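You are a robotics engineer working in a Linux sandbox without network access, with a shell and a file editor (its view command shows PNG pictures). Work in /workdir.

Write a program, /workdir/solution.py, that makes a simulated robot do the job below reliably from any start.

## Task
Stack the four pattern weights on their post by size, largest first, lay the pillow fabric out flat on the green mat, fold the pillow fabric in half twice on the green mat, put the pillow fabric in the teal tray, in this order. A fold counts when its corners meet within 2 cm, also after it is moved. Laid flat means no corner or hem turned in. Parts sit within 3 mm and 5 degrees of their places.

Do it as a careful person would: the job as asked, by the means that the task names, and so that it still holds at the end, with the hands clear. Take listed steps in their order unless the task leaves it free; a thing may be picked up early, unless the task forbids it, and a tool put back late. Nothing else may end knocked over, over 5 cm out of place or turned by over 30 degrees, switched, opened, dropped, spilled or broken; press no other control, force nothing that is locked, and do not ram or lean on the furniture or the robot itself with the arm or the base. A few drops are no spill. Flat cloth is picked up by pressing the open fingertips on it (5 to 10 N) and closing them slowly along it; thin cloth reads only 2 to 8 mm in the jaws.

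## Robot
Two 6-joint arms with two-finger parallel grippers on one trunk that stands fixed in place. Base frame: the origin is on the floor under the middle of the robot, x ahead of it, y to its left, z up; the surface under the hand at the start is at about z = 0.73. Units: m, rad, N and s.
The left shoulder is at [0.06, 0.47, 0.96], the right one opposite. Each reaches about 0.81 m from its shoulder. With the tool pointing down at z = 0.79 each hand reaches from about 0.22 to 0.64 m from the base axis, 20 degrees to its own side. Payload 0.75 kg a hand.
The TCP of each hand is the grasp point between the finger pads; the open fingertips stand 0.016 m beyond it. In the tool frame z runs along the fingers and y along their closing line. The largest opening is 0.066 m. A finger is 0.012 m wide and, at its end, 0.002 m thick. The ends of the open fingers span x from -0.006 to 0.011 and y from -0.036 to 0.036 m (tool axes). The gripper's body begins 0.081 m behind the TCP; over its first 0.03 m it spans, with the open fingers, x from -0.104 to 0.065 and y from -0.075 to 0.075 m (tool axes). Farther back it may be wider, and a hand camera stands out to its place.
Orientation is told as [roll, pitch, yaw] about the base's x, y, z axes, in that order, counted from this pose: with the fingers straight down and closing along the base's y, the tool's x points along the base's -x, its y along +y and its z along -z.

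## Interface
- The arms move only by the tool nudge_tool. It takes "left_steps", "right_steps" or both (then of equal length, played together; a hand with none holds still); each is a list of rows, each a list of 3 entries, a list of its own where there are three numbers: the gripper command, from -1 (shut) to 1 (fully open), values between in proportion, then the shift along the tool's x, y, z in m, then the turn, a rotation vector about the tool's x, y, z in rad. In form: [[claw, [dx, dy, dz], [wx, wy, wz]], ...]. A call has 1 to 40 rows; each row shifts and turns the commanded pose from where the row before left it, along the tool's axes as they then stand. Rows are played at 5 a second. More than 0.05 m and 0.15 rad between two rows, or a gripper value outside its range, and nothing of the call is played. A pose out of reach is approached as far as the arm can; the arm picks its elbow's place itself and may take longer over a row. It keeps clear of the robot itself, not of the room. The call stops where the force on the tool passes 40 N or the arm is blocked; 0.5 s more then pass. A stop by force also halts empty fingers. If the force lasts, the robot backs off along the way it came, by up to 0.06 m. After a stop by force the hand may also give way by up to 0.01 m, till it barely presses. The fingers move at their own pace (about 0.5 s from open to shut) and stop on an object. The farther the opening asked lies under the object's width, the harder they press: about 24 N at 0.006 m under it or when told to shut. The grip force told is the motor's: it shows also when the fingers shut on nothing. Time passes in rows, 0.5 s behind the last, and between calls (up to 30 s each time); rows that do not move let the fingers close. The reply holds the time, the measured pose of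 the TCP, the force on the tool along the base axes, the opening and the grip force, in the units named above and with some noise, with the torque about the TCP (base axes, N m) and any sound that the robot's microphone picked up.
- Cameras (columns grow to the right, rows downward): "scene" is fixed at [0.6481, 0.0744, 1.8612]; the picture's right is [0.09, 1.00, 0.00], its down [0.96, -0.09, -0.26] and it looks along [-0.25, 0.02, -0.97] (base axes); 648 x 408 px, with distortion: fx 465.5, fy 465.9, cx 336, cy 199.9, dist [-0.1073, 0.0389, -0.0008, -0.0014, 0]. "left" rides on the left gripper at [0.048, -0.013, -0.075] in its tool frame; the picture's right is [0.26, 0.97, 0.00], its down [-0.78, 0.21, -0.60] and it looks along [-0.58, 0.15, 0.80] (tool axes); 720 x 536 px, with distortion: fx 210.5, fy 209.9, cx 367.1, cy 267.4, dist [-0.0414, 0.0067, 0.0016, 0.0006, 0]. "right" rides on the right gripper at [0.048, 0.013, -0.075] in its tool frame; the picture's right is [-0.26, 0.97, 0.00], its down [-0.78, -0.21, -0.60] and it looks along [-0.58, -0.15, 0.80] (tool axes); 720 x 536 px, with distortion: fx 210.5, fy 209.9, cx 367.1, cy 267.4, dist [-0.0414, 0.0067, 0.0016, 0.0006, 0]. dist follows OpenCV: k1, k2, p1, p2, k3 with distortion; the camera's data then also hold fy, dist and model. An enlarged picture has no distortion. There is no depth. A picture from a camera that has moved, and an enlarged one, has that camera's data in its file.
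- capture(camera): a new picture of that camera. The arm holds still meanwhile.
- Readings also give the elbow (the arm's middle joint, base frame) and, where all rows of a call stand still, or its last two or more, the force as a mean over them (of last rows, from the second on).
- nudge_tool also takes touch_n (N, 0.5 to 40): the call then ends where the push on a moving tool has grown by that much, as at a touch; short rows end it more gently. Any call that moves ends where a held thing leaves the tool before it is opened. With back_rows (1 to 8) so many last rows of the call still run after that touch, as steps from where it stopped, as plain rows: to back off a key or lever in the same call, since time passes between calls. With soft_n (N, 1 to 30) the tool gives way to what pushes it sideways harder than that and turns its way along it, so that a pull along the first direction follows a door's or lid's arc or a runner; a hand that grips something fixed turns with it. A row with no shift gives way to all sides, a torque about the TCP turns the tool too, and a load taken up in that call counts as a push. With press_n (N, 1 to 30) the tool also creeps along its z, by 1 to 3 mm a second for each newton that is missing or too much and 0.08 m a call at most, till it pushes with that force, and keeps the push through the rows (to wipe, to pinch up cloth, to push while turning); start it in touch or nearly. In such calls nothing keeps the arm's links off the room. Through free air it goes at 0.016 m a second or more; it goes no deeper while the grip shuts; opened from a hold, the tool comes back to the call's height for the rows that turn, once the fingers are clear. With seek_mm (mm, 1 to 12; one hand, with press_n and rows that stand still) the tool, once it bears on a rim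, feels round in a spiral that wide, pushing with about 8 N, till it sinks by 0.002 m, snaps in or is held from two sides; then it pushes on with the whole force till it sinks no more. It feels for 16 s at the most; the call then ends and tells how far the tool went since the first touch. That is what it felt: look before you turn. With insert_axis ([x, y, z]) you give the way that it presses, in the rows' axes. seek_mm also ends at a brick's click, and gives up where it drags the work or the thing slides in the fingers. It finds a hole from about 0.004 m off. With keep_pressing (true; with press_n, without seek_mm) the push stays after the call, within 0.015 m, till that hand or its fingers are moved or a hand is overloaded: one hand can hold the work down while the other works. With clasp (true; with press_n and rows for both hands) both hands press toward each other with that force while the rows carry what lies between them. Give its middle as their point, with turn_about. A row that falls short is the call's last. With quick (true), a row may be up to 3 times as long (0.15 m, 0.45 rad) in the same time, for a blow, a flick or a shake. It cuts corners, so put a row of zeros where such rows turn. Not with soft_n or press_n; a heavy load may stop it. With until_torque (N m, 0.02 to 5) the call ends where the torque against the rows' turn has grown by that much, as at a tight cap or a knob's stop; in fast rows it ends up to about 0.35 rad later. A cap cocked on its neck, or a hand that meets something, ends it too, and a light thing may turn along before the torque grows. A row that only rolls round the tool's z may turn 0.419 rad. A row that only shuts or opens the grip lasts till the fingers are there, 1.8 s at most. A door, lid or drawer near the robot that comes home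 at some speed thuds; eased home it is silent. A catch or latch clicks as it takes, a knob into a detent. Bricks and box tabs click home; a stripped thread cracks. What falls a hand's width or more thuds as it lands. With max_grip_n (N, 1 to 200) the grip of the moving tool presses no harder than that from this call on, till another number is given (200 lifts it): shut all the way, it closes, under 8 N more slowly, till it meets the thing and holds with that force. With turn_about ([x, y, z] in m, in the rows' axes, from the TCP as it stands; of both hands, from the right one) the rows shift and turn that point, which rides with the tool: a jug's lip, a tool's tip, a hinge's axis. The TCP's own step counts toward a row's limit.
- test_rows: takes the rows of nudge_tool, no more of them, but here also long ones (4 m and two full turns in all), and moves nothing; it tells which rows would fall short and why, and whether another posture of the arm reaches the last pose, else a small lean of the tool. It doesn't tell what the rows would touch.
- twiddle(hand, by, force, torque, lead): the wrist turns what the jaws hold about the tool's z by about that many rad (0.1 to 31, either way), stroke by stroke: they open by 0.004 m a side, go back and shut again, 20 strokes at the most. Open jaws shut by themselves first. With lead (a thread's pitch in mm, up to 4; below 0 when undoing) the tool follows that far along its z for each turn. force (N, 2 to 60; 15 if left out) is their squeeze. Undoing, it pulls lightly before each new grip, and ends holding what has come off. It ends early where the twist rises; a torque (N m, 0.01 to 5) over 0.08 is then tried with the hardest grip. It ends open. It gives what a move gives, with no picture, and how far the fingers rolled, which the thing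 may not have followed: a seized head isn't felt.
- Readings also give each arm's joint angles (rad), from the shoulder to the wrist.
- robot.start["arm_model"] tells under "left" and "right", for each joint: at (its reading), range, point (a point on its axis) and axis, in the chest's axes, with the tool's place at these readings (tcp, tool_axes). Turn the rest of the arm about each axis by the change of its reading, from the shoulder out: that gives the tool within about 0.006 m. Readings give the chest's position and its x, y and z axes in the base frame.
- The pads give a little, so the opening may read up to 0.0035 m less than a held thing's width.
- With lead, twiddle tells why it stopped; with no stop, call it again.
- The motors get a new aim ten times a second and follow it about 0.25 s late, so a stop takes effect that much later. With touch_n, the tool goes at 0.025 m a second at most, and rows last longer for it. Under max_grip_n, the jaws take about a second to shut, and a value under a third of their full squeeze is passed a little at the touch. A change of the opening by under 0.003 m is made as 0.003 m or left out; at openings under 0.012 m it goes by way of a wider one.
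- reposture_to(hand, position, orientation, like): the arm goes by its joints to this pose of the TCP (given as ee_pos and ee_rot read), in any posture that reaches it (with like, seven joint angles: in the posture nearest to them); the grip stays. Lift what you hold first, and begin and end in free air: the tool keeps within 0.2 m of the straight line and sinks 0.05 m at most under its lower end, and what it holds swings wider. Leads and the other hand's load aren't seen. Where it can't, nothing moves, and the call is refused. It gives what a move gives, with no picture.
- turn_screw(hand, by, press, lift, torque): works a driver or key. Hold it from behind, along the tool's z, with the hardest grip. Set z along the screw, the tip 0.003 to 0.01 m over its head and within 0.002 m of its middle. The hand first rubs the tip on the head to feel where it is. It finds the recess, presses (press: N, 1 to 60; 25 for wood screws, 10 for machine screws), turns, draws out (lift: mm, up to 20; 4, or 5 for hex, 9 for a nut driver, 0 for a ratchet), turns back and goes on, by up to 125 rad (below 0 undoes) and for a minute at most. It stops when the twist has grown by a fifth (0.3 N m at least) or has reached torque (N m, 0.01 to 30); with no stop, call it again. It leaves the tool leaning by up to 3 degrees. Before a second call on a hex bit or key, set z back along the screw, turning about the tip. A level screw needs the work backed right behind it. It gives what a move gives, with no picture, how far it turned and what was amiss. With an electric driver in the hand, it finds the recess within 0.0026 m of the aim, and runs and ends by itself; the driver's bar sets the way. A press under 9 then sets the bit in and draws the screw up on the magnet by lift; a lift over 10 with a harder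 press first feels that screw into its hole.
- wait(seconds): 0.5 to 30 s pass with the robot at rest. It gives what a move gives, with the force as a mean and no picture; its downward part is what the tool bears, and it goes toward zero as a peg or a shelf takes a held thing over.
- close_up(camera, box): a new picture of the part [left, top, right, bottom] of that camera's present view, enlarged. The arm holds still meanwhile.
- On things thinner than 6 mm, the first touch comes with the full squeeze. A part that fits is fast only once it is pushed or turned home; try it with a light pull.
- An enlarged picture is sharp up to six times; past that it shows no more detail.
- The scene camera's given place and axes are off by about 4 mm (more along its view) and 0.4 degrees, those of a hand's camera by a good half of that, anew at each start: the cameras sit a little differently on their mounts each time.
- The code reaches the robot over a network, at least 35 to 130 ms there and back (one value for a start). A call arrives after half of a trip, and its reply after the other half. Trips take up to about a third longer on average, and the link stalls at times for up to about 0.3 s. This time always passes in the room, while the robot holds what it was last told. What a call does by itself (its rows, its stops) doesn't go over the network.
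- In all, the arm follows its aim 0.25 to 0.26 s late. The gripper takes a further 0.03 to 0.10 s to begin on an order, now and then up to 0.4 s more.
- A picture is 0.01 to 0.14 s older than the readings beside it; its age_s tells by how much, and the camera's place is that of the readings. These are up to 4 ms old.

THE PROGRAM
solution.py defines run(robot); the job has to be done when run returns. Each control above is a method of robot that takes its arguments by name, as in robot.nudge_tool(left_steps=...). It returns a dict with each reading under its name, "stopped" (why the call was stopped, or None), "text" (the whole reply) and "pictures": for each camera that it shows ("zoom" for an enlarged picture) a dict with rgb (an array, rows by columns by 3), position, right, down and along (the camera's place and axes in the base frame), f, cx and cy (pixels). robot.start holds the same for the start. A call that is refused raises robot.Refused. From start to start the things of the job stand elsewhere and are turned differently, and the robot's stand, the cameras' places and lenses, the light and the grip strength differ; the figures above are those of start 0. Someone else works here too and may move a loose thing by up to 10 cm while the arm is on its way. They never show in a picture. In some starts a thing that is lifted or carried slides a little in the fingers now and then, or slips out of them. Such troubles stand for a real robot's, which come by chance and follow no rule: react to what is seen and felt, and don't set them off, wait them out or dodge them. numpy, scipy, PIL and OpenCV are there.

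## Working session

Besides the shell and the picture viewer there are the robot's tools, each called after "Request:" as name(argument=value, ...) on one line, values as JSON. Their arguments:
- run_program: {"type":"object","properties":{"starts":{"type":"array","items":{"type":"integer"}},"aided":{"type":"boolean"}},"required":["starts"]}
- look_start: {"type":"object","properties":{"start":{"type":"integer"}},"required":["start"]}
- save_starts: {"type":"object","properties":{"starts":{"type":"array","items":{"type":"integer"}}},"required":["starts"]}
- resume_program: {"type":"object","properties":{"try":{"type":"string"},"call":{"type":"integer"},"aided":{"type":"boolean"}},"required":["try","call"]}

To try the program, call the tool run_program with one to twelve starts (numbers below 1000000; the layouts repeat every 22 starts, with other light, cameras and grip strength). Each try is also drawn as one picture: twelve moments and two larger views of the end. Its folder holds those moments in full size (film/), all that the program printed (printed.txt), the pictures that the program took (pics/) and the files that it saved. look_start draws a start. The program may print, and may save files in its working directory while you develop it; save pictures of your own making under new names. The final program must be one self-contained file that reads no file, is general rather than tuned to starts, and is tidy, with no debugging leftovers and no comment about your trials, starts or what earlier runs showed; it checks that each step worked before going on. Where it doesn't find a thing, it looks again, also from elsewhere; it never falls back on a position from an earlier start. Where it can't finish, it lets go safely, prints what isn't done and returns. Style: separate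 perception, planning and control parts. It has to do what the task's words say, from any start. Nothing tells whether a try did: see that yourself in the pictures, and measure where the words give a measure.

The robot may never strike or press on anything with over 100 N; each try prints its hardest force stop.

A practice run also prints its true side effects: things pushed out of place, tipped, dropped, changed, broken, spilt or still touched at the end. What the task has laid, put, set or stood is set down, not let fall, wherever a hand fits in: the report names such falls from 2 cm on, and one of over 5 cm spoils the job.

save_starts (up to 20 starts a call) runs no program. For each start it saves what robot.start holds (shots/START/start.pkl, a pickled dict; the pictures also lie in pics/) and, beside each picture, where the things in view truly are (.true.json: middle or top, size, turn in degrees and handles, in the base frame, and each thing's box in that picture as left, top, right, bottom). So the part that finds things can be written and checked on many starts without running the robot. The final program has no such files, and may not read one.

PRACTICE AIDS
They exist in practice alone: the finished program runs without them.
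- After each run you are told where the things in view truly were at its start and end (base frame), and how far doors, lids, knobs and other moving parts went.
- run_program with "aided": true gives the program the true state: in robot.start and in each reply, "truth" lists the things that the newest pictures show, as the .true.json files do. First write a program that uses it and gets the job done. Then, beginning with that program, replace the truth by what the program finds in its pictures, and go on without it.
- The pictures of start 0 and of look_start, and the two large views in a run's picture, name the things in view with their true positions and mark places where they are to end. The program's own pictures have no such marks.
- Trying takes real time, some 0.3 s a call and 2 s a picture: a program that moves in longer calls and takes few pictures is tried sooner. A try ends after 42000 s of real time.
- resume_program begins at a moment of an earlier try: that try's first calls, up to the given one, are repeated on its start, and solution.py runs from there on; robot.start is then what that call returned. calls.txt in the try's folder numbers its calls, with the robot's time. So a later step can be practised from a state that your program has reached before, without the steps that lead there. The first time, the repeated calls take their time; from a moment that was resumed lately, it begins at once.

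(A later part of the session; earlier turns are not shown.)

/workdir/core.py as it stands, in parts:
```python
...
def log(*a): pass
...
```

View /workdir/tmp/a.png

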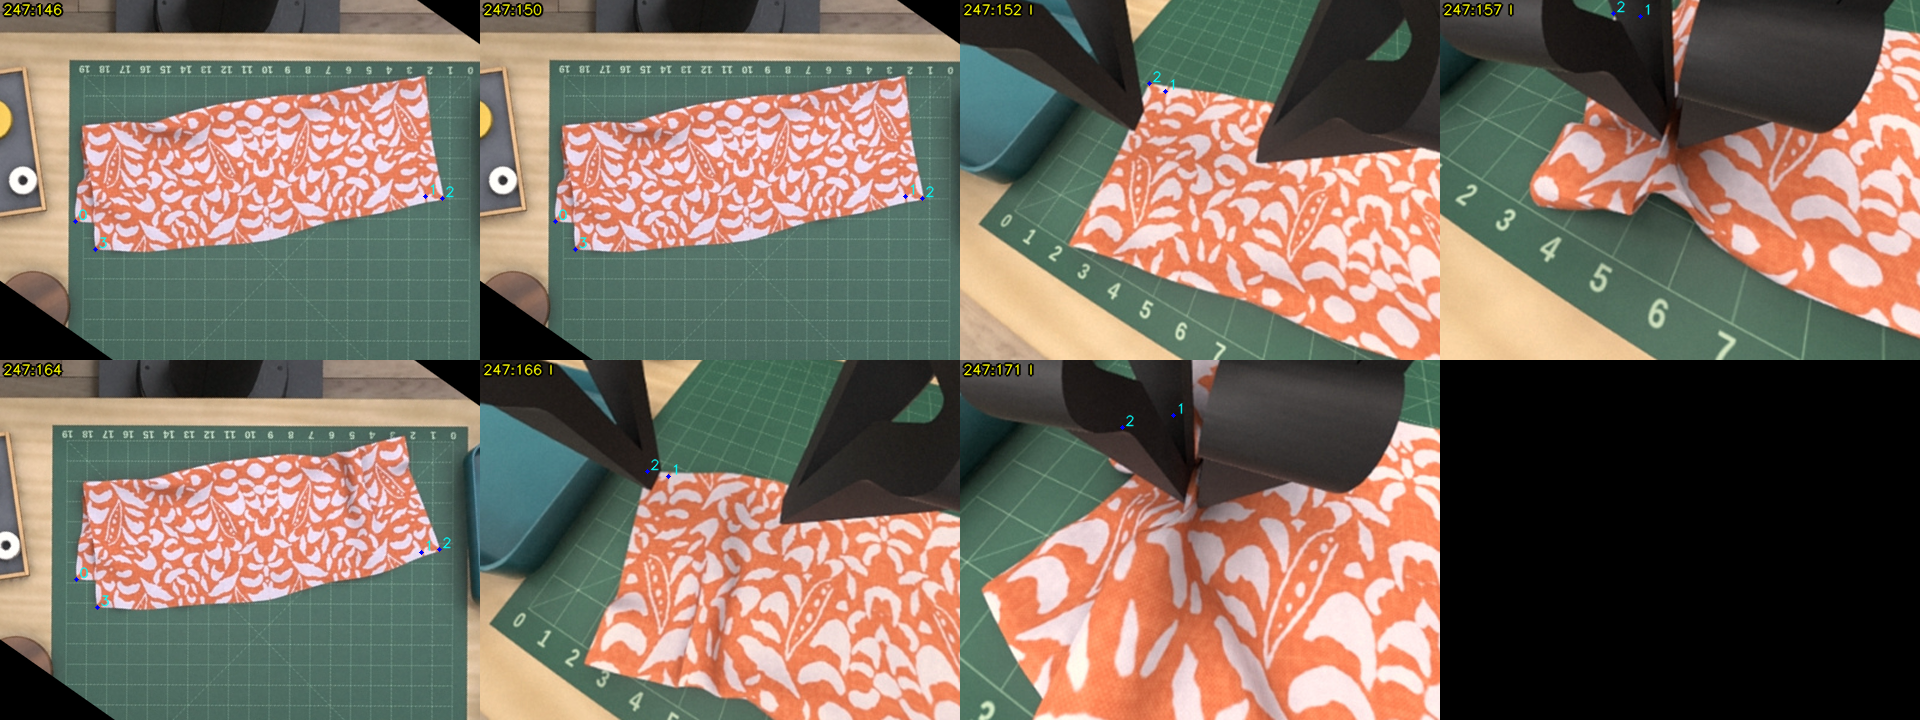

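```bash
cd /workdir; sed -n '/^\[261 /,/NOTE MISHAP/p' runs/169_start243/log.txt | cut -c1-200 | head -40; echo; sed -n '/^\[313 /,/NOTE MISHAP/p' runs/169_start250/log.txt | cut -c1-200 | head -40; R=0.15 python3 tmp/hv.py 169 4 243:259-275 250:311-327
```

```text
[261 378s 1006r] NOTE ruck 0.95 0.64
[261 378s 1007r] NOTE fit 0.91 [ 3.7 -0.   0.1  0.1]
[261 378s 1007r] NOTE gap 9 [4,4,8] true 8 [[4,6,4],[6,3,1],[0,-1,2],[2,3,3]]
[264 382s 1010r]    right [ 0.4659 -0.0833  0.7335] err [ 4.7 -0.3  5.4] [ 0.3 -0.3  0.1] F [-7.1, -6.7, 12.9] o 0.0399 q [0.74 1.04 0.9  0.   1.23 0.56]
[269 397s 1049r] post [ 0.5615 -0.3263] 0.7 ('off', [1.6, -1.8], 0.772)
[269 397s 1049r] teal tray [0.3646 0.3315] 0.77 ('off', [-0.4, -2.1], 0.75)
[269 397s 1050r] basket [0.6395 0.3874] 0.6 ('off', [-2.4, 0.8], 0.76)
[269 397s 1050r] weight tray [ 0.3583 -0.3814] 0.74 ('off', [1.4, -3.9], 0.736)
[271 397s 1051r]    fabric [[0.483, -0.096, 0.733], [0.484, -0.1, 0.731], [0.491, -0.105, 0.732], [0.484, -0.105, 0.733]] open 0.27 top 0.759 {}
[271 397s 1051r]    seen 0.0351 Rectangle(middle=array([ 0.3919, -0.0069]), size=array([0.1681, 0.2213]), yaw=np.float64(0.19723083078833972))
[271 397s 1051r] NOTE FOLD[12,[-2,6,3],[-2,2,1],[6,-4,2],[-2,-4,3]]
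[271 397s 1051r] NOTE size [13,4] 1.042
[275 404s 1055r] NOTE ruck 0.95 0.64
[275 404s 1055r] NOTE fit 0.76 [12.6 -0.4  0.7 -0.2]
[275 404s 1055r] NOTE MISHAP the packet's corners do not lie open on each other

[313 462s 1129r] NOTE ruck 0.96 0.86
[313 462s 1129r] NOTE fit 0.95 [ 9.2  0.  -0.2  0.2]
[313 462s 1129r] NOTE gap 14 [3,6,8] true 12 [[3,4,4],[12,-2,1],[5,-5,2],[0,-1,3]]
[316 468s 1133r]    right [ 0.3564 -0.0696  0.7328] err [2.3 1.8 3.4] [ 0.4 -0.6  0.2] F [-0.7, -1.8, 11.5] o 0.0398 q [0.91 0.81 1.39 0.01 0.97 0.82]
[321 490s 1188r] post [ 0.5582 -0.3609] 0.79 ('off', [0.2, 1.1], 0.772)
[321 490s 1189r] teal tray [0.3977 0.3629] 0.83 ('off', [1.7, -2.1], 0.75)
[321 490s 1189r] basket [0.6474 0.3068] 0.57 ('off', [1.4, -4.2], 0.76)
[321 490s 1190r] weight tray [ 0.3714 -0.4007] 0.81 ('off', [-1.6, -1.7], 0.736)
[323 490s 1191r]    fabric [[0.346, -0.092, 0.733], [0.344, -0.086, 0.731], [0.339, -0.092, 0.732], [0.344, -0.097, 0.732]] open 0.27 top 0.757 {}
[323 490s 1191r]    seen 0.0353 Rectangle(middle=array([0.4068, 0.0147]), size=array([0.1697, 0.2273]), yaw=np.float64(0.0802728684191139))
[323 490s 1191r] NOTE FOLD[11,[3,0,3],[1,6,1],[-4,0,2],[1,-5,2]]
[323 490s 1191r] NOTE size [15,10] 1.047
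[327 497s 1195r] NOTE ruck 0.95 0.84
[327 497s 1195r] NOTE fit 0.75 [13.9  0.   1.4  0.1]
[327 497s 1195r] NOTE MISHAP the packet's corners do not lie open on each other
```

View /workdir/tmp/a.png

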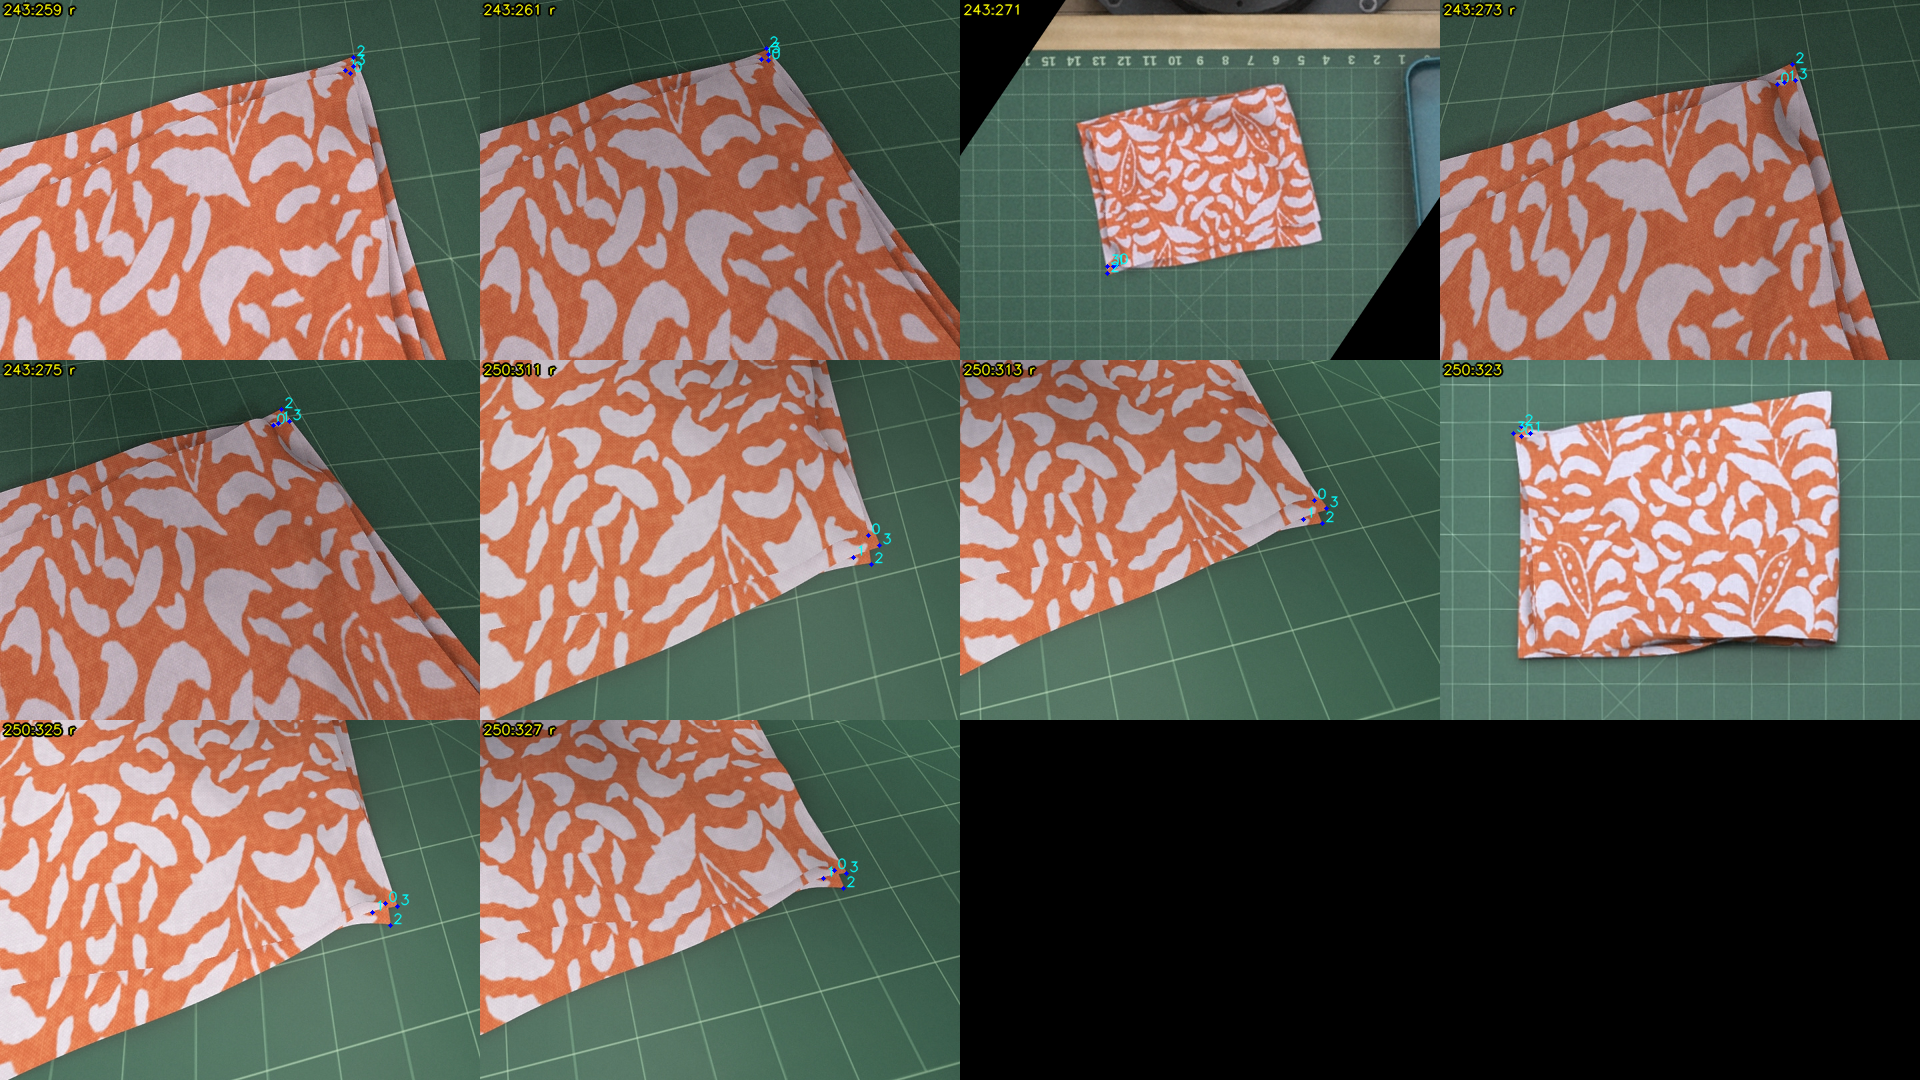

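```bash
cd /workdir; cat src/20_fabric_view.py
```

```text
def orange_coloured(rgb):
    hue, saturation, _ = hue_saturation_value(rgb)
    glaring = (rgb[..., 0] > 225) & (rgb[..., 1] < 0.8 * rgb[..., 0])  # the red is cut off, so the colour pales
    return (hue > 5) & (hue < 28) & (saturation > 0.4) & (tint(rgb) > 0.13) | glaring & (saturation > 0.3)


def print_of(rgb):
    """The print's figure: high on its lavender leaves, low on its orange ground."""
    light = np.log(np.float32(rgb) + 12)
    return cv2.GaussianBlur(light[..., 2] - light[..., 0], (0, 0), 1.5)


def best_match(picture, pattern):
    """How well a pattern fits into a picture at best, and at which row and column."""
    _, score, _, (column, row) = cv2.minMaxLoc(cv2.matchTemplate(picture, pattern, cv2.TM_CCOEFF_NORMED))
    return score, row, column


def millimetres(grid):
    """A grid that is told in millimetres, as a two-way array of places."""
    return 0.001 * np.moveaxis(grid, 0, -1)


def printed(top):
    """Where a map shows the orange and lavender print."""
    _, saturation, value = hue_saturation_value(top.rgb)
    tints, orange = tint(top.rgb), orange_coloured(top.rgb)
    if top.area(orange) < 2e-4:
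        return np.zeros_like(orange)
    bright = value > 0.4 * np.median(value[orange])
    mask = (tints > np.median(tints[orange]) - 0.27) & (bright | (saturation > 0.35))
    mask &= cv2.dilate(np.uint8(orange & bright), top.disc(0.036)) > 0
    return top.opened(top.closed(mask, 0.003), 0.003)


def fabric_patches(top):
    """The parts of a map that show the print, largest first."""
    return top.patches(printed(top), 4e-4)


def mirror_line(view, place, across):
    """How far the fabric's middle line passes from a place, in a direction across it; None if it does not show.

    The print is mirrored about that line."""
    top = TopView(view, place, 0.09, 0.001, 0.002)
    figure, shown = print_of(top.rgb), cv2.erode(np.uint8(printed(top)), top.disc(0.004))
    layers, matches = np.dstack([figure, shown]), []
    for slant in np.linspace(-0.16, 0.16, 9):
        axes = heading(bearing(across) + slant + np.array([0, np.pi / 2]))
        strip = top.sample(place[:2] + millimetres(np.mgrid[-60:61, -50:51:2]) @ axes, layers)
        for offset in range(-25, 26):
            ahead, behind = strip[63 + offset:96 + offset], strip[25 + offset:58 + offset][::-1]
            both = ahead[..., 1] * behind[..., 1] > 0.99
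            if both.sum() > 250:
                matches.append((np.corrcoef(ahead[both, 0], behind[both, 0])[0, 1], offset, slant))
    score, offset, slant = max(matches, default=(0, 0, 0))
    log('NOTE axis', round(score, 2), offset, round(slant, 2))  #dev
    return 0.001 * offset if score > 0.6 else None


Tip = namedtuple("Tip", "place inward angle")


def hem_corners(right, left, way):
    """The corners at the ends of a far (1) or a near (-1) hem, by the hand on their side."""
    across = unit(left - right)
    return {hand: Tip(place, unit(way * leftward(across) - SIDE[hand] * across), np.pi / 2)
            for hand, place in (("right", right), ("left", left))}


class Silhouette:
    """The fabric's outline on the table."""

    SPACING = 0.002
    HEMS = {-1: (0, 3), 1: (1, 2)}  # the near and the far one, as lines from a right corner to a left one
    DIAGONALS = ((0, 2), (1, 3))
    OPEN_CORNER = 0.026  # the most bluntness that an open corner shows

    def __init__(self, top, patch):
        self.top = top
        self.area = top.area(patch)
        self.middle = top.places[patch].mean(0)
        rim = ndimage.gaussian_filter1d(top.outline(patch), 1.5, axis=0, mode="wrap")
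        run = np.r_[0, np.cumsum(length(np.diff(rim, axis=0)))]
        self.rim = np.stack([np.interp(np.arange(0, run[-1], self.SPACING), run, part) for part in rim.T], -1)
        self.box = Rectangle.around(self.rim)

    def depth(self, place):
        """How far a place lies inside the outline; negative outside."""
        return cv2.pointPolygonTest(np.float32(self.rim), (float(place[0]), float(place[1])), True)

    def stretch(self, place, distance):
        """The rim from a place on for some way: anticlockwise, or back if the distance is negative."""
        steps = np.arange(int(abs(distance) / self.SPACING) + 1) * int(np.sign(distance))
        return self.rim[(np.argmin(length(self.rim - place)) + steps) % len(self.rim)]

    def tip_at(self, place):
        ahead, behind = (unit(self.stretch(place, way)[-1] - place) for way in (0.045, -0.045))
        angle = (bearing(behind) - bearing(ahead)) % (2 * np.pi)
        return Tip(place, heading(bearing(ahead) + angle / 2), angle)

    def tip_toward(self, direction):
        return self.tip_at(self.rim[np.argmax(self.rim @ direction)])

    def tips(self):
        """The outline's pointed places, anticlockwise."""
        angles = np.array([self.tip_at(place).angle for place in self.rim])
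        sharpest = angles == ndimage.minimum_filter1d(angles, 31, mode="wrap")
        return [self.tip_at(place) for place in self.rim[sharpest & (angles < 2.3)]]

    def corners(self):
        """The four outermost tips: near right, far right, far left, near left."""
        return [self.tip_toward(outward) for outward in self.box.diagonals]

    def nearest(self, place):
        return self.rim[np.argmin(length(self.rim - place[:2]))]

    def rim_toward(self, direction):
        """Where a line from the middle leaves the outline."""
        return self.rim[np.argmax(unit(self.rim - self.middle) @ direction)]

    def hem(self, way):
        """The corners of the far (1) or the near (-1) hem, by the hand on their side."""
        return hem_corners(*(self.corners()[index].place for index in self.HEMS[way]), way)

    def bluntness(self, place, outward):
        """How broad a corner's very end is: a corner that is turned in or under ends in a straight edge."""
        end = self.rim[length(self.rim - place) < 0.05] - place
        ways = heading(bearing(outward) + np.linspace(-0.2, 0.2, 5))
        return max(np.ptp(end[end @ way > (end @ way).max() - 0.003] @ leftward(way)) for way in ways)

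    def hems_meeting(self, index):
        """Where the hems that run into a corner would meet, and the ways from there along the long and the short one."""
        hems = [self.stretch(self.corners()[index].place, way * (-1) ** index)[12:] for way in (-0.07, 0.07)]
        axes = np.array([unit(hem[-1] - hem[0]) for hem in hems])
        normals = leftward(axes.T).T
        return np.linalg.lstsq(normals, np.sum(normals * np.mean(hems, axis=1), axis=1), rcond=None)[0], axes

    def corner_print(self, index):
        """The print in a corner by the millimetre; rows run along the long hem."""
        meeting, axes = self.hems_meeting(index)
        return print_of(self.top.sample(meeting + millimetres(np.mgrid[:125, :54]) @ axes))

    def corner_figure(self):
        """The print that all four corners show."""
        return np.median([self.corner_print(index) for index in range(4)], axis=0)

    def open_corners(self):
        """Which corners lie open. The print is mirrored, so an open corner shows the same figure as another."""
        prints = [self.corner_print(index)[4:50, 4:50] for index in range(4)]
        likeness = [max(best_match(other, own[3:-3, 3:-3])[0] for other in prints if other is not own) for own in prints]
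        bluntness = [self.bluntness(corner.place, outward) for corner, outward in zip(self.corners(), self.box.diagonals)]
        return (np.array(likeness) > 0.55) & (np.array(bluntness) < self.OPEN_CORNER)

    def shortfall(self, line):
        """By how much two corners lie nearer to each other than on the flat fabric."""
        flat, corners = Rectangle(self.middle, FABRIC_SIZE, 0.0).corners, self.corners()
        return length(flat[line[0]] - flat[line[1]]) - length(corners[line[0]].place - corners[line[1]].place)

    def worst_shortfall(self):
        return max(self.shortfall((index - 1, index)) for index in range(4))

    def disorder(self, way):
        """Zero for a far (1) or near (-1) hem that lies at full length with open corners, and more the worse it lies."""
        line = self.HEMS[way]
        return 0.03 * np.sum(~self.open_corners()[list(line)]) + max(self.shortfall(line) - 0.02, 0)

    def deepest_dent(self):
        """How far the rim falls back behind the straight lines from corner to corner."""
        places = np.array([corner.place for corner in self.corners()])
        return max(-self.depth(place) for place in np.linspace(places, np.roll(places, 1, axis=0), 30).reshape(-1, 2))

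    def is_spread(self):
        return self.area > 0.09 and min(map(self.shortfall, self.HEMS.values())) < 0.075

    def is_folded(self):
        return not self.is_spread() and self.area > 0.82 * self.box.size.prod()

    def is_flat(self):
        """The near hem has to be the straightest, as the first fold will hide it."""
        return (self.area > 0.972 * FABRIC_SIZE.prod() and self.open_corners().all() and self.deepest_dent() < 0.017
                and self.worst_shortfall() < 0.02 and self.shortfall(self.HEMS[-1]) < 0.014)


def tip_near(view, tip, spread=0.022):
    """A tip of the fabric as a closer picture shows it; as it was, if it is not to be seen."""
    top = TopView(view, tip.place, 0.13, 0.001, 0.002)
    for patch in fabric_patches(top)[:1]:
        rim = Silhouette(top, patch).rim
        near = rim[length(rim - tip.place) < spread]
        if len(near):
            return tip._replace(place=near[np.argmin(near @ tip.inward)])
    return tip


def corner_rise(view, scene, seen, index):
    """How high a corner stands: by how far its tip shifts against the print behind it, from the scene camera's
    picture to a slanting one."""
    corner = seen.corners()[index]
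    inner = corner.place + 0.065 * corner.inward
    pattern = print_of(seen.top.sample(inner + millimetres(np.mgrid[-25:26, -25:26])))
    score, *cell = best_match(print_of(view.sample(above(inner + millimetres(np.mgrid[-45:46, -45:46]), 0.002))), pattern)
    expected = corner._replace(place=corner.place + 0.001 * (np.array(cell) - 20))
    slant = np.subtract(*((corner.place - point[:2]) / (point[2] - TABLE_Z) for point in (view.pose.point, scene.pose.point)))
    return (tip_near(view, expected, 0.03).place - expected.place) @ slant / (slant @ slant) if score > 0.5 else 0.0


def lower_layers_end(strip, figure):
    """On which side and how far the lower layer stands out at the end of a strip that lies with its hems on the far
    side; None if the upper layer's corners are not at the strip's."""
    right, left = (best_match(strip.corner_print(index)[:74], figure[8:56, 10:44]) for index in strip.HEMS[1])
    log('NOTE ends', np.round([right, left], 2).tolist())  #dev
    if min(right[0], left[0]) < 0.8:
        return None
    return "right" if right[1] > left[1] else "left", 0.001 * abs(right[1] - left[1])


# Where the four corners of a packet lie, and the ways from there along its long and its short hems.
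LooseCorner = namedtuple("LooseCorner", "place axes")


def loose_corner(packet, side):
    """The loose corner of a packet that lies with its closed end to the left, and was folded open on a given side."""
    axes = np.array([packet.box.axes[:, 1], -SIDE[side] * packet.box.axes[:, 0]])
    return LooseCorner(packet.tip_toward(-axes.sum(0)).place, axes)


def outermost_corners(rim, corner):
    """The corners that stand out at a packet's loose corner, from the one farthest along to the one farthest across."""
    rim = rim[length(rim - corner.place) < 0.035]
    return rim[np.argmin(rim @ corner.axes.T @ [[1, 1, 0.35], [0.35, 1, 1]], axis=0)]


def corners_in(view, corner, floor):
    """The outermost corners as a close picture shows them; None if it does not."""
    top = TopView(view, corner.place, 0.06, 0.0005, floor + 0.003)
    for patch in fabric_patches(top)[:1]:
        return above(outermost_corners(top.outline(patch), corner), floor + 0.001)
    return None


def print_place(view, corner, figure, first, last):
    """Find the rows of a flat corner's figure between two distances from its short hem on a packet. Tells how well
    they fit, how many millimetres along and across the loose corner they put their own, and how they are turned."""
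    def fit(yaw):
        places = corner.place + millimetres(np.mgrid[first - 20:last + 34, -16:84]) @ corner.axes @ turn(yaw * UP)[:2, :2]
        score, along, across = best_match(print_of(view.sample(above(places, 0.008))), figure[first:last, 4:])
        return score, along - 20, across - 20, yaw

    return max(map(fit, np.linspace(-0.2, 0.2, 9)))


def uppermost_corner(views, corner, figure):
    """The corner of a packet's uppermost layer, found by laying the print of a flat corner on it; None if it does not show."""
    def surface(along, across, yaw, height, sag, curl, flap):
        """The points of a corner, by the millimetre, that sags and then curls up toward its short hem, most at its tip."""
        rows, columns = grid = np.mgrid[:60, :36]
        slopes = (np.interp(rows, [19, 25, 41, 47], [curl, sag, sag, 0.0])
                  + flap * np.interp(rows, [19, 25], [1, 0]) * np.interp(columns, [0, 24], [1, 0]))
        short, rise = (np.cumsum(part[::-1], axis=0)[::-1] for part in (1 - np.cos(slopes), np.sin(slopes)))
        places = millimetres(grid + np.array([along + short, across + 0 * short])) @ corner.axes @ turn(yaw * UP)[:2, :2]
        return above(corner.place + places) + 0.001 * (height + rise[..., None]) * UP

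    def misfit(shape):
        shown = [print_of(view.sample(surface(*shape))) for view in views]
        return -np.mean([np.corrcoef(seen[part].ravel(), figure[part].ravel())[0, 1]
                         for seen, part in product(shown, (np.s_[2:16, 2:18], np.s_[2:25, 2:36], np.s_[2:60, 2:36]))])

    nearer, farther = (print_place(views[0], corner, figure, first, first + 40)[0] for first in (45, 85))
    log('NOTE ruck', round(nearer, 2), round(farther, 2))  #dev
    if nearer < 0.7 or farther < 0.56:  # the layer is rucked or turned back, and the next one shows in its place
        return None
    flat = print_place(views[0], corner, figure, 26, 76)[1:]
    first = np.array(min((flat + rest for rest in product((4, 8, 12, 16), (-0.4, -0.1, 0.2), np.arange(-0.5, 1.3, 0.25), (0,))),
                         key=misfit))
    simplex = np.vstack([first, first + np.diag([1.5, 1.5, 0.04, 2, 0.15, 0.15, 0.2])])
    fit = minimize(misfit, first, method="Nelder-Mead", options=dict(initial_simplex=simplex, xatol=0.01))
    log('NOTE fit', round(-fit.fun, 2), fit.x[3:].round(1))  #dev
    return surface(*fit.x)[0, 0] if fit.fun < -0.78 else None


def fabric_extent(view):
    """A rectangle around the fabric, wherever it is on the table; None if it is not to be seen."""
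    top = TopView(view, WORK_AREA.middle, 0.75, 0.002, 0.02)
    patches = [patch for patch in fabric_patches(top)
               if top.area(patch) > 0.004 and WORK_AREA.depth(top.places[patch].mean(0)) > 0]
    return Rectangle.around(top.outline(patches[0])) if patches else None


# The lowest point of hanging fabric, and the bearing along which the fabric lies flat just above it.
HangingTip = namedtuple("HangingTip", "point plane")


def hanging_tip(views, region, heights):
    """The lowest tip of fabric that hangs over a region, between two heights, as all the pictures
    allow it; None if none hangs there."""
    step = 0.003
    local = np.array(list(product(*(np.arange(-half, half + step / 2, step) for half in region.size / 2))))
    points = np.array([above(region.place(local), height) for height in np.arange(*heights, step)])
    masks = [cv2.erode(cv2.dilate(255 * np.uint8(orange_coloured(view.rgb)), np.ones((13, 13))), np.ones((9, 9)))
             for view in views]
    filled = np.all([view.sample(points, mask) > 127 for view, mask in zip(views, masks)], axis=0)
    levels = np.nonzero(filled.any(1))[0]
    levels = max(np.split(levels, 1 + np.nonzero(np.diff(levels) * step > 0.025)[0]), key=len)
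    if len(levels) * step < 0.015:
        return None
    lowest, body = points[levels[0]][filled[levels[0]]][0], points[filled]
    end = body[(length(body - lowest) < 0.05) & (body[:, 2] < lowest[2] + 0.023), :2]
    middle = body[length(body - lowest) < 0.025, :2].mean(0)
    sights = np.array([bearing(middle - view.pose.point[:2]) for view in views])
    widths = np.ptp(end @ leftward(heading(sights).T), axis=0)
    planes = np.linspace(0, np.pi, 36, endpoint=False)
    misfit = length(0.004 + 0.044 * np.abs(np.sin(planes[:, None] - sights)) - widths)
    return HangingTip(np.r_[middle, lowest[2]], planes[np.argmin(misfit)])
```

```bash
cd /workdir; cat > tmp/ft.py <<'E'
import re,glob,sys
rows=[]
for d in sorted(glob.glob('runs/1[4-6]*_start*')):
    try: L=open(d+'/log.txt').read().split('\n')
    except: continue
    fold=None; ruck=None
    for i,l in enumerate(L):
        m=re.search(r'NOTE FOLD\[(\d+),(.*)',l)
        if m: fold=(int(m[1]),m[2])
        m=re.search(r'\[(\d+) .*NOTE ruck ([\d.]+) ([\d.]+)',l)
        if m:
            nx=L[i+1]
            f=re.search(r'NOTE fit ([\d.]+) (.*)',nx)
            if not f or float(f[1])<0.86:
                g=re.search(r'NOTE gap (.*)',L[i+2]) if f else None
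                print(d[5:],m[1],'ruck',m[2],m[3],'fit',f and f[1],f and f[2],'TRUE',fold, g and g[1][:22])
E
python3 tmp/ft.py | cut -c1-200
```

```text
164_start220 238 ruck 0.51 0.4 fit None None TRUE (165, '[51,70,12],[-29,-59,1],[-51,-60,1],[28,49,6]]') None
164_start222 568 ruck 0.94 0.69 fit 0.8 [ 8.3 -0.1  0.5  0.6] TRUE (25, '[3,-12,1],[1,-2,11],[-7,12,4],[3,2,2]]') 35 [24,-4,27] true 25 
164_start223 907 ruck 0.95 0.78 fit 0.84 [18.6 -0.5 -0.5  0.4] TRUE (22, '[-10,1,4],[12,1,1],[6,-9,4],[-6,7,4]]') 11 [7,-6,8] true 22 [[
164_start225 325 ruck 0.94 0.73 fit 0.84 [ 9.5  0.4 -0.5 -0.2] TRUE (11, '[-3,4,3],[7,4,1],[-1,-4,1],[-2,-4,2]]') 7 [6,3,4] true 11 [[8,
164_start225 760 ruck 0.62 0.45 fit None None TRUE (53, '[2,33,12],[2,-9,1],[3,-19,1],[-7,-4,12]]') None
164_start227 765 ruck 0.92 0.74 fit 0.55 [14.7 -0.3  0.9  0.7] TRUE (30, '[1,12,20],[-1,-6,1],[6,-14,6],[-7,8,14]]') None
169_start240 220 ruck 0.64 0.77 fit None None TRUE (34, '[-8,18,16],[3,-3,1],[1,-12,2],[3,-2,6]]') None
169_start243 275 ruck 0.95 0.64 fit 0.76 [12.6 -0.4  0.7 -0.2] TRUE (12, '[-2,6,3],[-2,2,1],[6,-4,2],[-2,-4,3]]') None
169_start248 388 ruck 0.94 0.8 fit 0.85 [ 0.4 -0.1  1.1 -0.1] TRUE (28, '[4,15,11],[-1,-4,1],[-5,-10,1],[3,-2,5]]') 35 [30,4,19] true 28 [
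169_start250 327 ruck 0.95 0.84 fit 0.75 [13.9  0.   1.4  0.1] TRUE (11, '[3,0,3],[1,6,1],[-4,0,2],[1,-5,2]]') None
169_start251 347 ruck 0.71 0.83 fit 0.78 [15.7 -1.2  0.7  0.3] TRUE (31, '[-5,20,3],[12,-2,1],[-6,-6,1],[0,-12,1]]') None
```

```bash
cd /workdir; cat ld.py; ls tmp/*.py | tr '\n' ' '; grep -l uppermost_corner tmp/*.py *.py; cat e38.py; grep -n "def note_gap" -A14 dev.py
```

```text
import os; os.environ['OMP_NUM_THREADS']='1'
import pickle, glob, json, sys, time
from core import *
from PIL import Image
np.set_printoptions(precision=4,suppress=True,linewidth=220)
def views(run):
    out=[]
    for d in pickle.load(open(f'/workdir/runs/{run}/views.pkl','rb')):
        v=View.__new__(View); v.__dict__.update(d); v.rgb=cv2.imdecode(d['png'],1); v.pose=Pose(*d['pose']); v.tips={h:Pose(*p) for h,p in d['tips'].items()}; v.run=run; out.append(v)
    return out
def state(run): return pickle.load(open(f'/workdir/runs/{run}/state.pkl','rb'))
def runs(pat): return sorted([os.path.basename(r) for r in glob.glob('/workdir/runs/'+pat) if os.path.exists(r+'/views.pkl')],key=lambda r:(r.split('_')[0],int(r.split('start')[1].split('_')[0])))
def start(i): return pickle.load(open(f'/workdir/shots/{i}/start.pkl','rb'))
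def sheet(ims,cols,w=None,out='/workdir/tmp/a.png',labels=None):
    ims=[np.uint8(i*255) if i.dtype==bool else i for i in ims]
    ims=[np.ascontiguousarray(np.dstack([i]*3) if i.ndim==2 else i) for i in ims]
    if w: ims=[cv2.resize(i,(w,int(i.shape[0]*w/i.shape[1])),interpolation=cv2.INTER_AREA if w<i.shape[1] else cv2.INTER_CUBIC) for i in ims]
    H=max(i.shape[0] for i in ims); W=max(i.shape[1] for i in ims); M=np.zeros((H*((len(ims)+cols-1)//cols),W*cols,3),np.uint8)
    for k,i in enumerate(ims):
        i=i.copy()
        if labels:
            for c,t in (((0,0,0),3),((255,255,0),1)): cv2.putText(i,str(labels[k]),(3,14),0,0.45,c,t,cv2.LINE_AA)
        M[H*(k//cols):H*(k//cols)+i.shape[0],W*(k%cols):W*(k%cols)+i.shape[1]]=i
    Image.fromarray(M).save(out)
def truth(i):
    out={}
    for p in glob.glob(f'/workdir/shots/{i}/pics/*true.json'):
        T=json.load(open(p)); T=[v for v in T.values() if isinstance(v,list)][0]; out.update({t['name']:t for t in T})
    return out
def rig0(i):
    class R: pass
    r=R(); r.start=start(i); return Rig(r)
tmp/ag.py tmp/ax.py tmp/bd.py tmp/bk.py tmp/bl.py tmp/bl2.py tmp/cal.py tmp/cal2.py tmp/cal3.py tmp/carry.py tmp/cc.py tmp/col.py tmp/cs.py tmp/cyc.py tmp/cyc2.py tmp/cycv.py tmp/ed1.py tmp/ed2.py tmp/ed3.py tmp/ed4.py tmp/ed5.py tmp/ed6.py tmp/edge.py tmp/edge2.py tmp/edge3.py tmp/f2.py tmp/f3.py tmp/flat.py tmp/flatchk.py tmp/flip.py tmp/fp.py tmp/fr.py tmp/fs.py tmp/ft.py tmp/g1.py tmp/g2.py tmp/gapchk.py tmp/gapdata.py tmp/gapfit.py tmp/gapset.py tmp/gp.py tmp/h1.py tmp/h2.py tmp/heap.py tmp/hid.py tmp/hv.py tmp/hw.py tmp/j1.py tmp/jaw.py tmp/k2.py tmp/k3.py tmp/kfit.py tmp/kfit2.py tmp/kink.py tmp/lp.py tmp/m1.py tmp/m2.py tmp/m3.py tmp/m30.py tmp/mock.py tmp/moved.py tmp/mvs.py tmp/names.py tmp/p1.py tmp/pk.py tmp/pl.py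 tmp/pn.py tmp/post.py tmp/post2.py tmp/q.py tmp/r9.py tmp/rd.py tmp/rel.py tmp/rl.py tmp/ro.py tmp/sc.py tmp/sd.py tmp/shape.py tmp/sl.py tmp/st.py tmp/strips.py tmp/strips2.py tmp/t.py tmp/t1.py tmp/t2.py tmp/t3.py tmp/t4.py tmp/t5.py tmp/tc.py tmp/tilt.py tmp/tp.py tmp/tr.py tmp/trk.py tmp/tw.py tmp/uc.py tmp/undef.py tmp/v.py tmp/v1.py tmp/v2.py tmp/v3.py tmp/gapchk.py
tmp/gapset.py
core.py
solution.py
def main(robot):
    rig=Rig(robot); table=Table(calibrate(rig)); KEEP.update(limit=V.get('limit',300),again=V.get('again',0),seed=V.get('seed',0)); CHOICES.update(V.get('choices',{})); P.update(V.get('P',{}))
    try:
        if V.get('weights'):
            stack_weights(rig,table); Q=np.array(Spy.truth['weight post']['centre'])
            log('NOTE W',[ss(1000*(np.array(Spy.truth[n+' pattern weight']['centre'])-[*Q[:2],0.73])) for n in ('large','medium','small','tiny')])
        put_fabric_away(rig,table,[]); log('NOTE DONE',round(Spy.t))
    except StepFailed as e: log('NOTE FAILED',e)
159:def note_gap(corner,Q):
160-    loc=lambda q:1000*np.r_[corner.axes@(q[:2]-Q[1,:2]),q[2]-TABLE_Z]; wide=lambda C:round(1000*length(C[:,None]-C[None]).max())
161-    if Spy.truth: C=TC3()/1000+KEEP['off']; log('NOTE gap',wide(Q),ss(loc(Q[0])),'true',wide(C),ss([loc(c) for c in C]))
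162-    else: log('NOTE gap',wide(Q),ss([loc(c) for c in Q]))
163-
164-def true_rise(tip):
165-    if not Spy.truth: return ''
166-    k=np.argmin(length(TC()-tip.place)); return f'c{k}z{TC3()[k,2]-730:.0f}'
```

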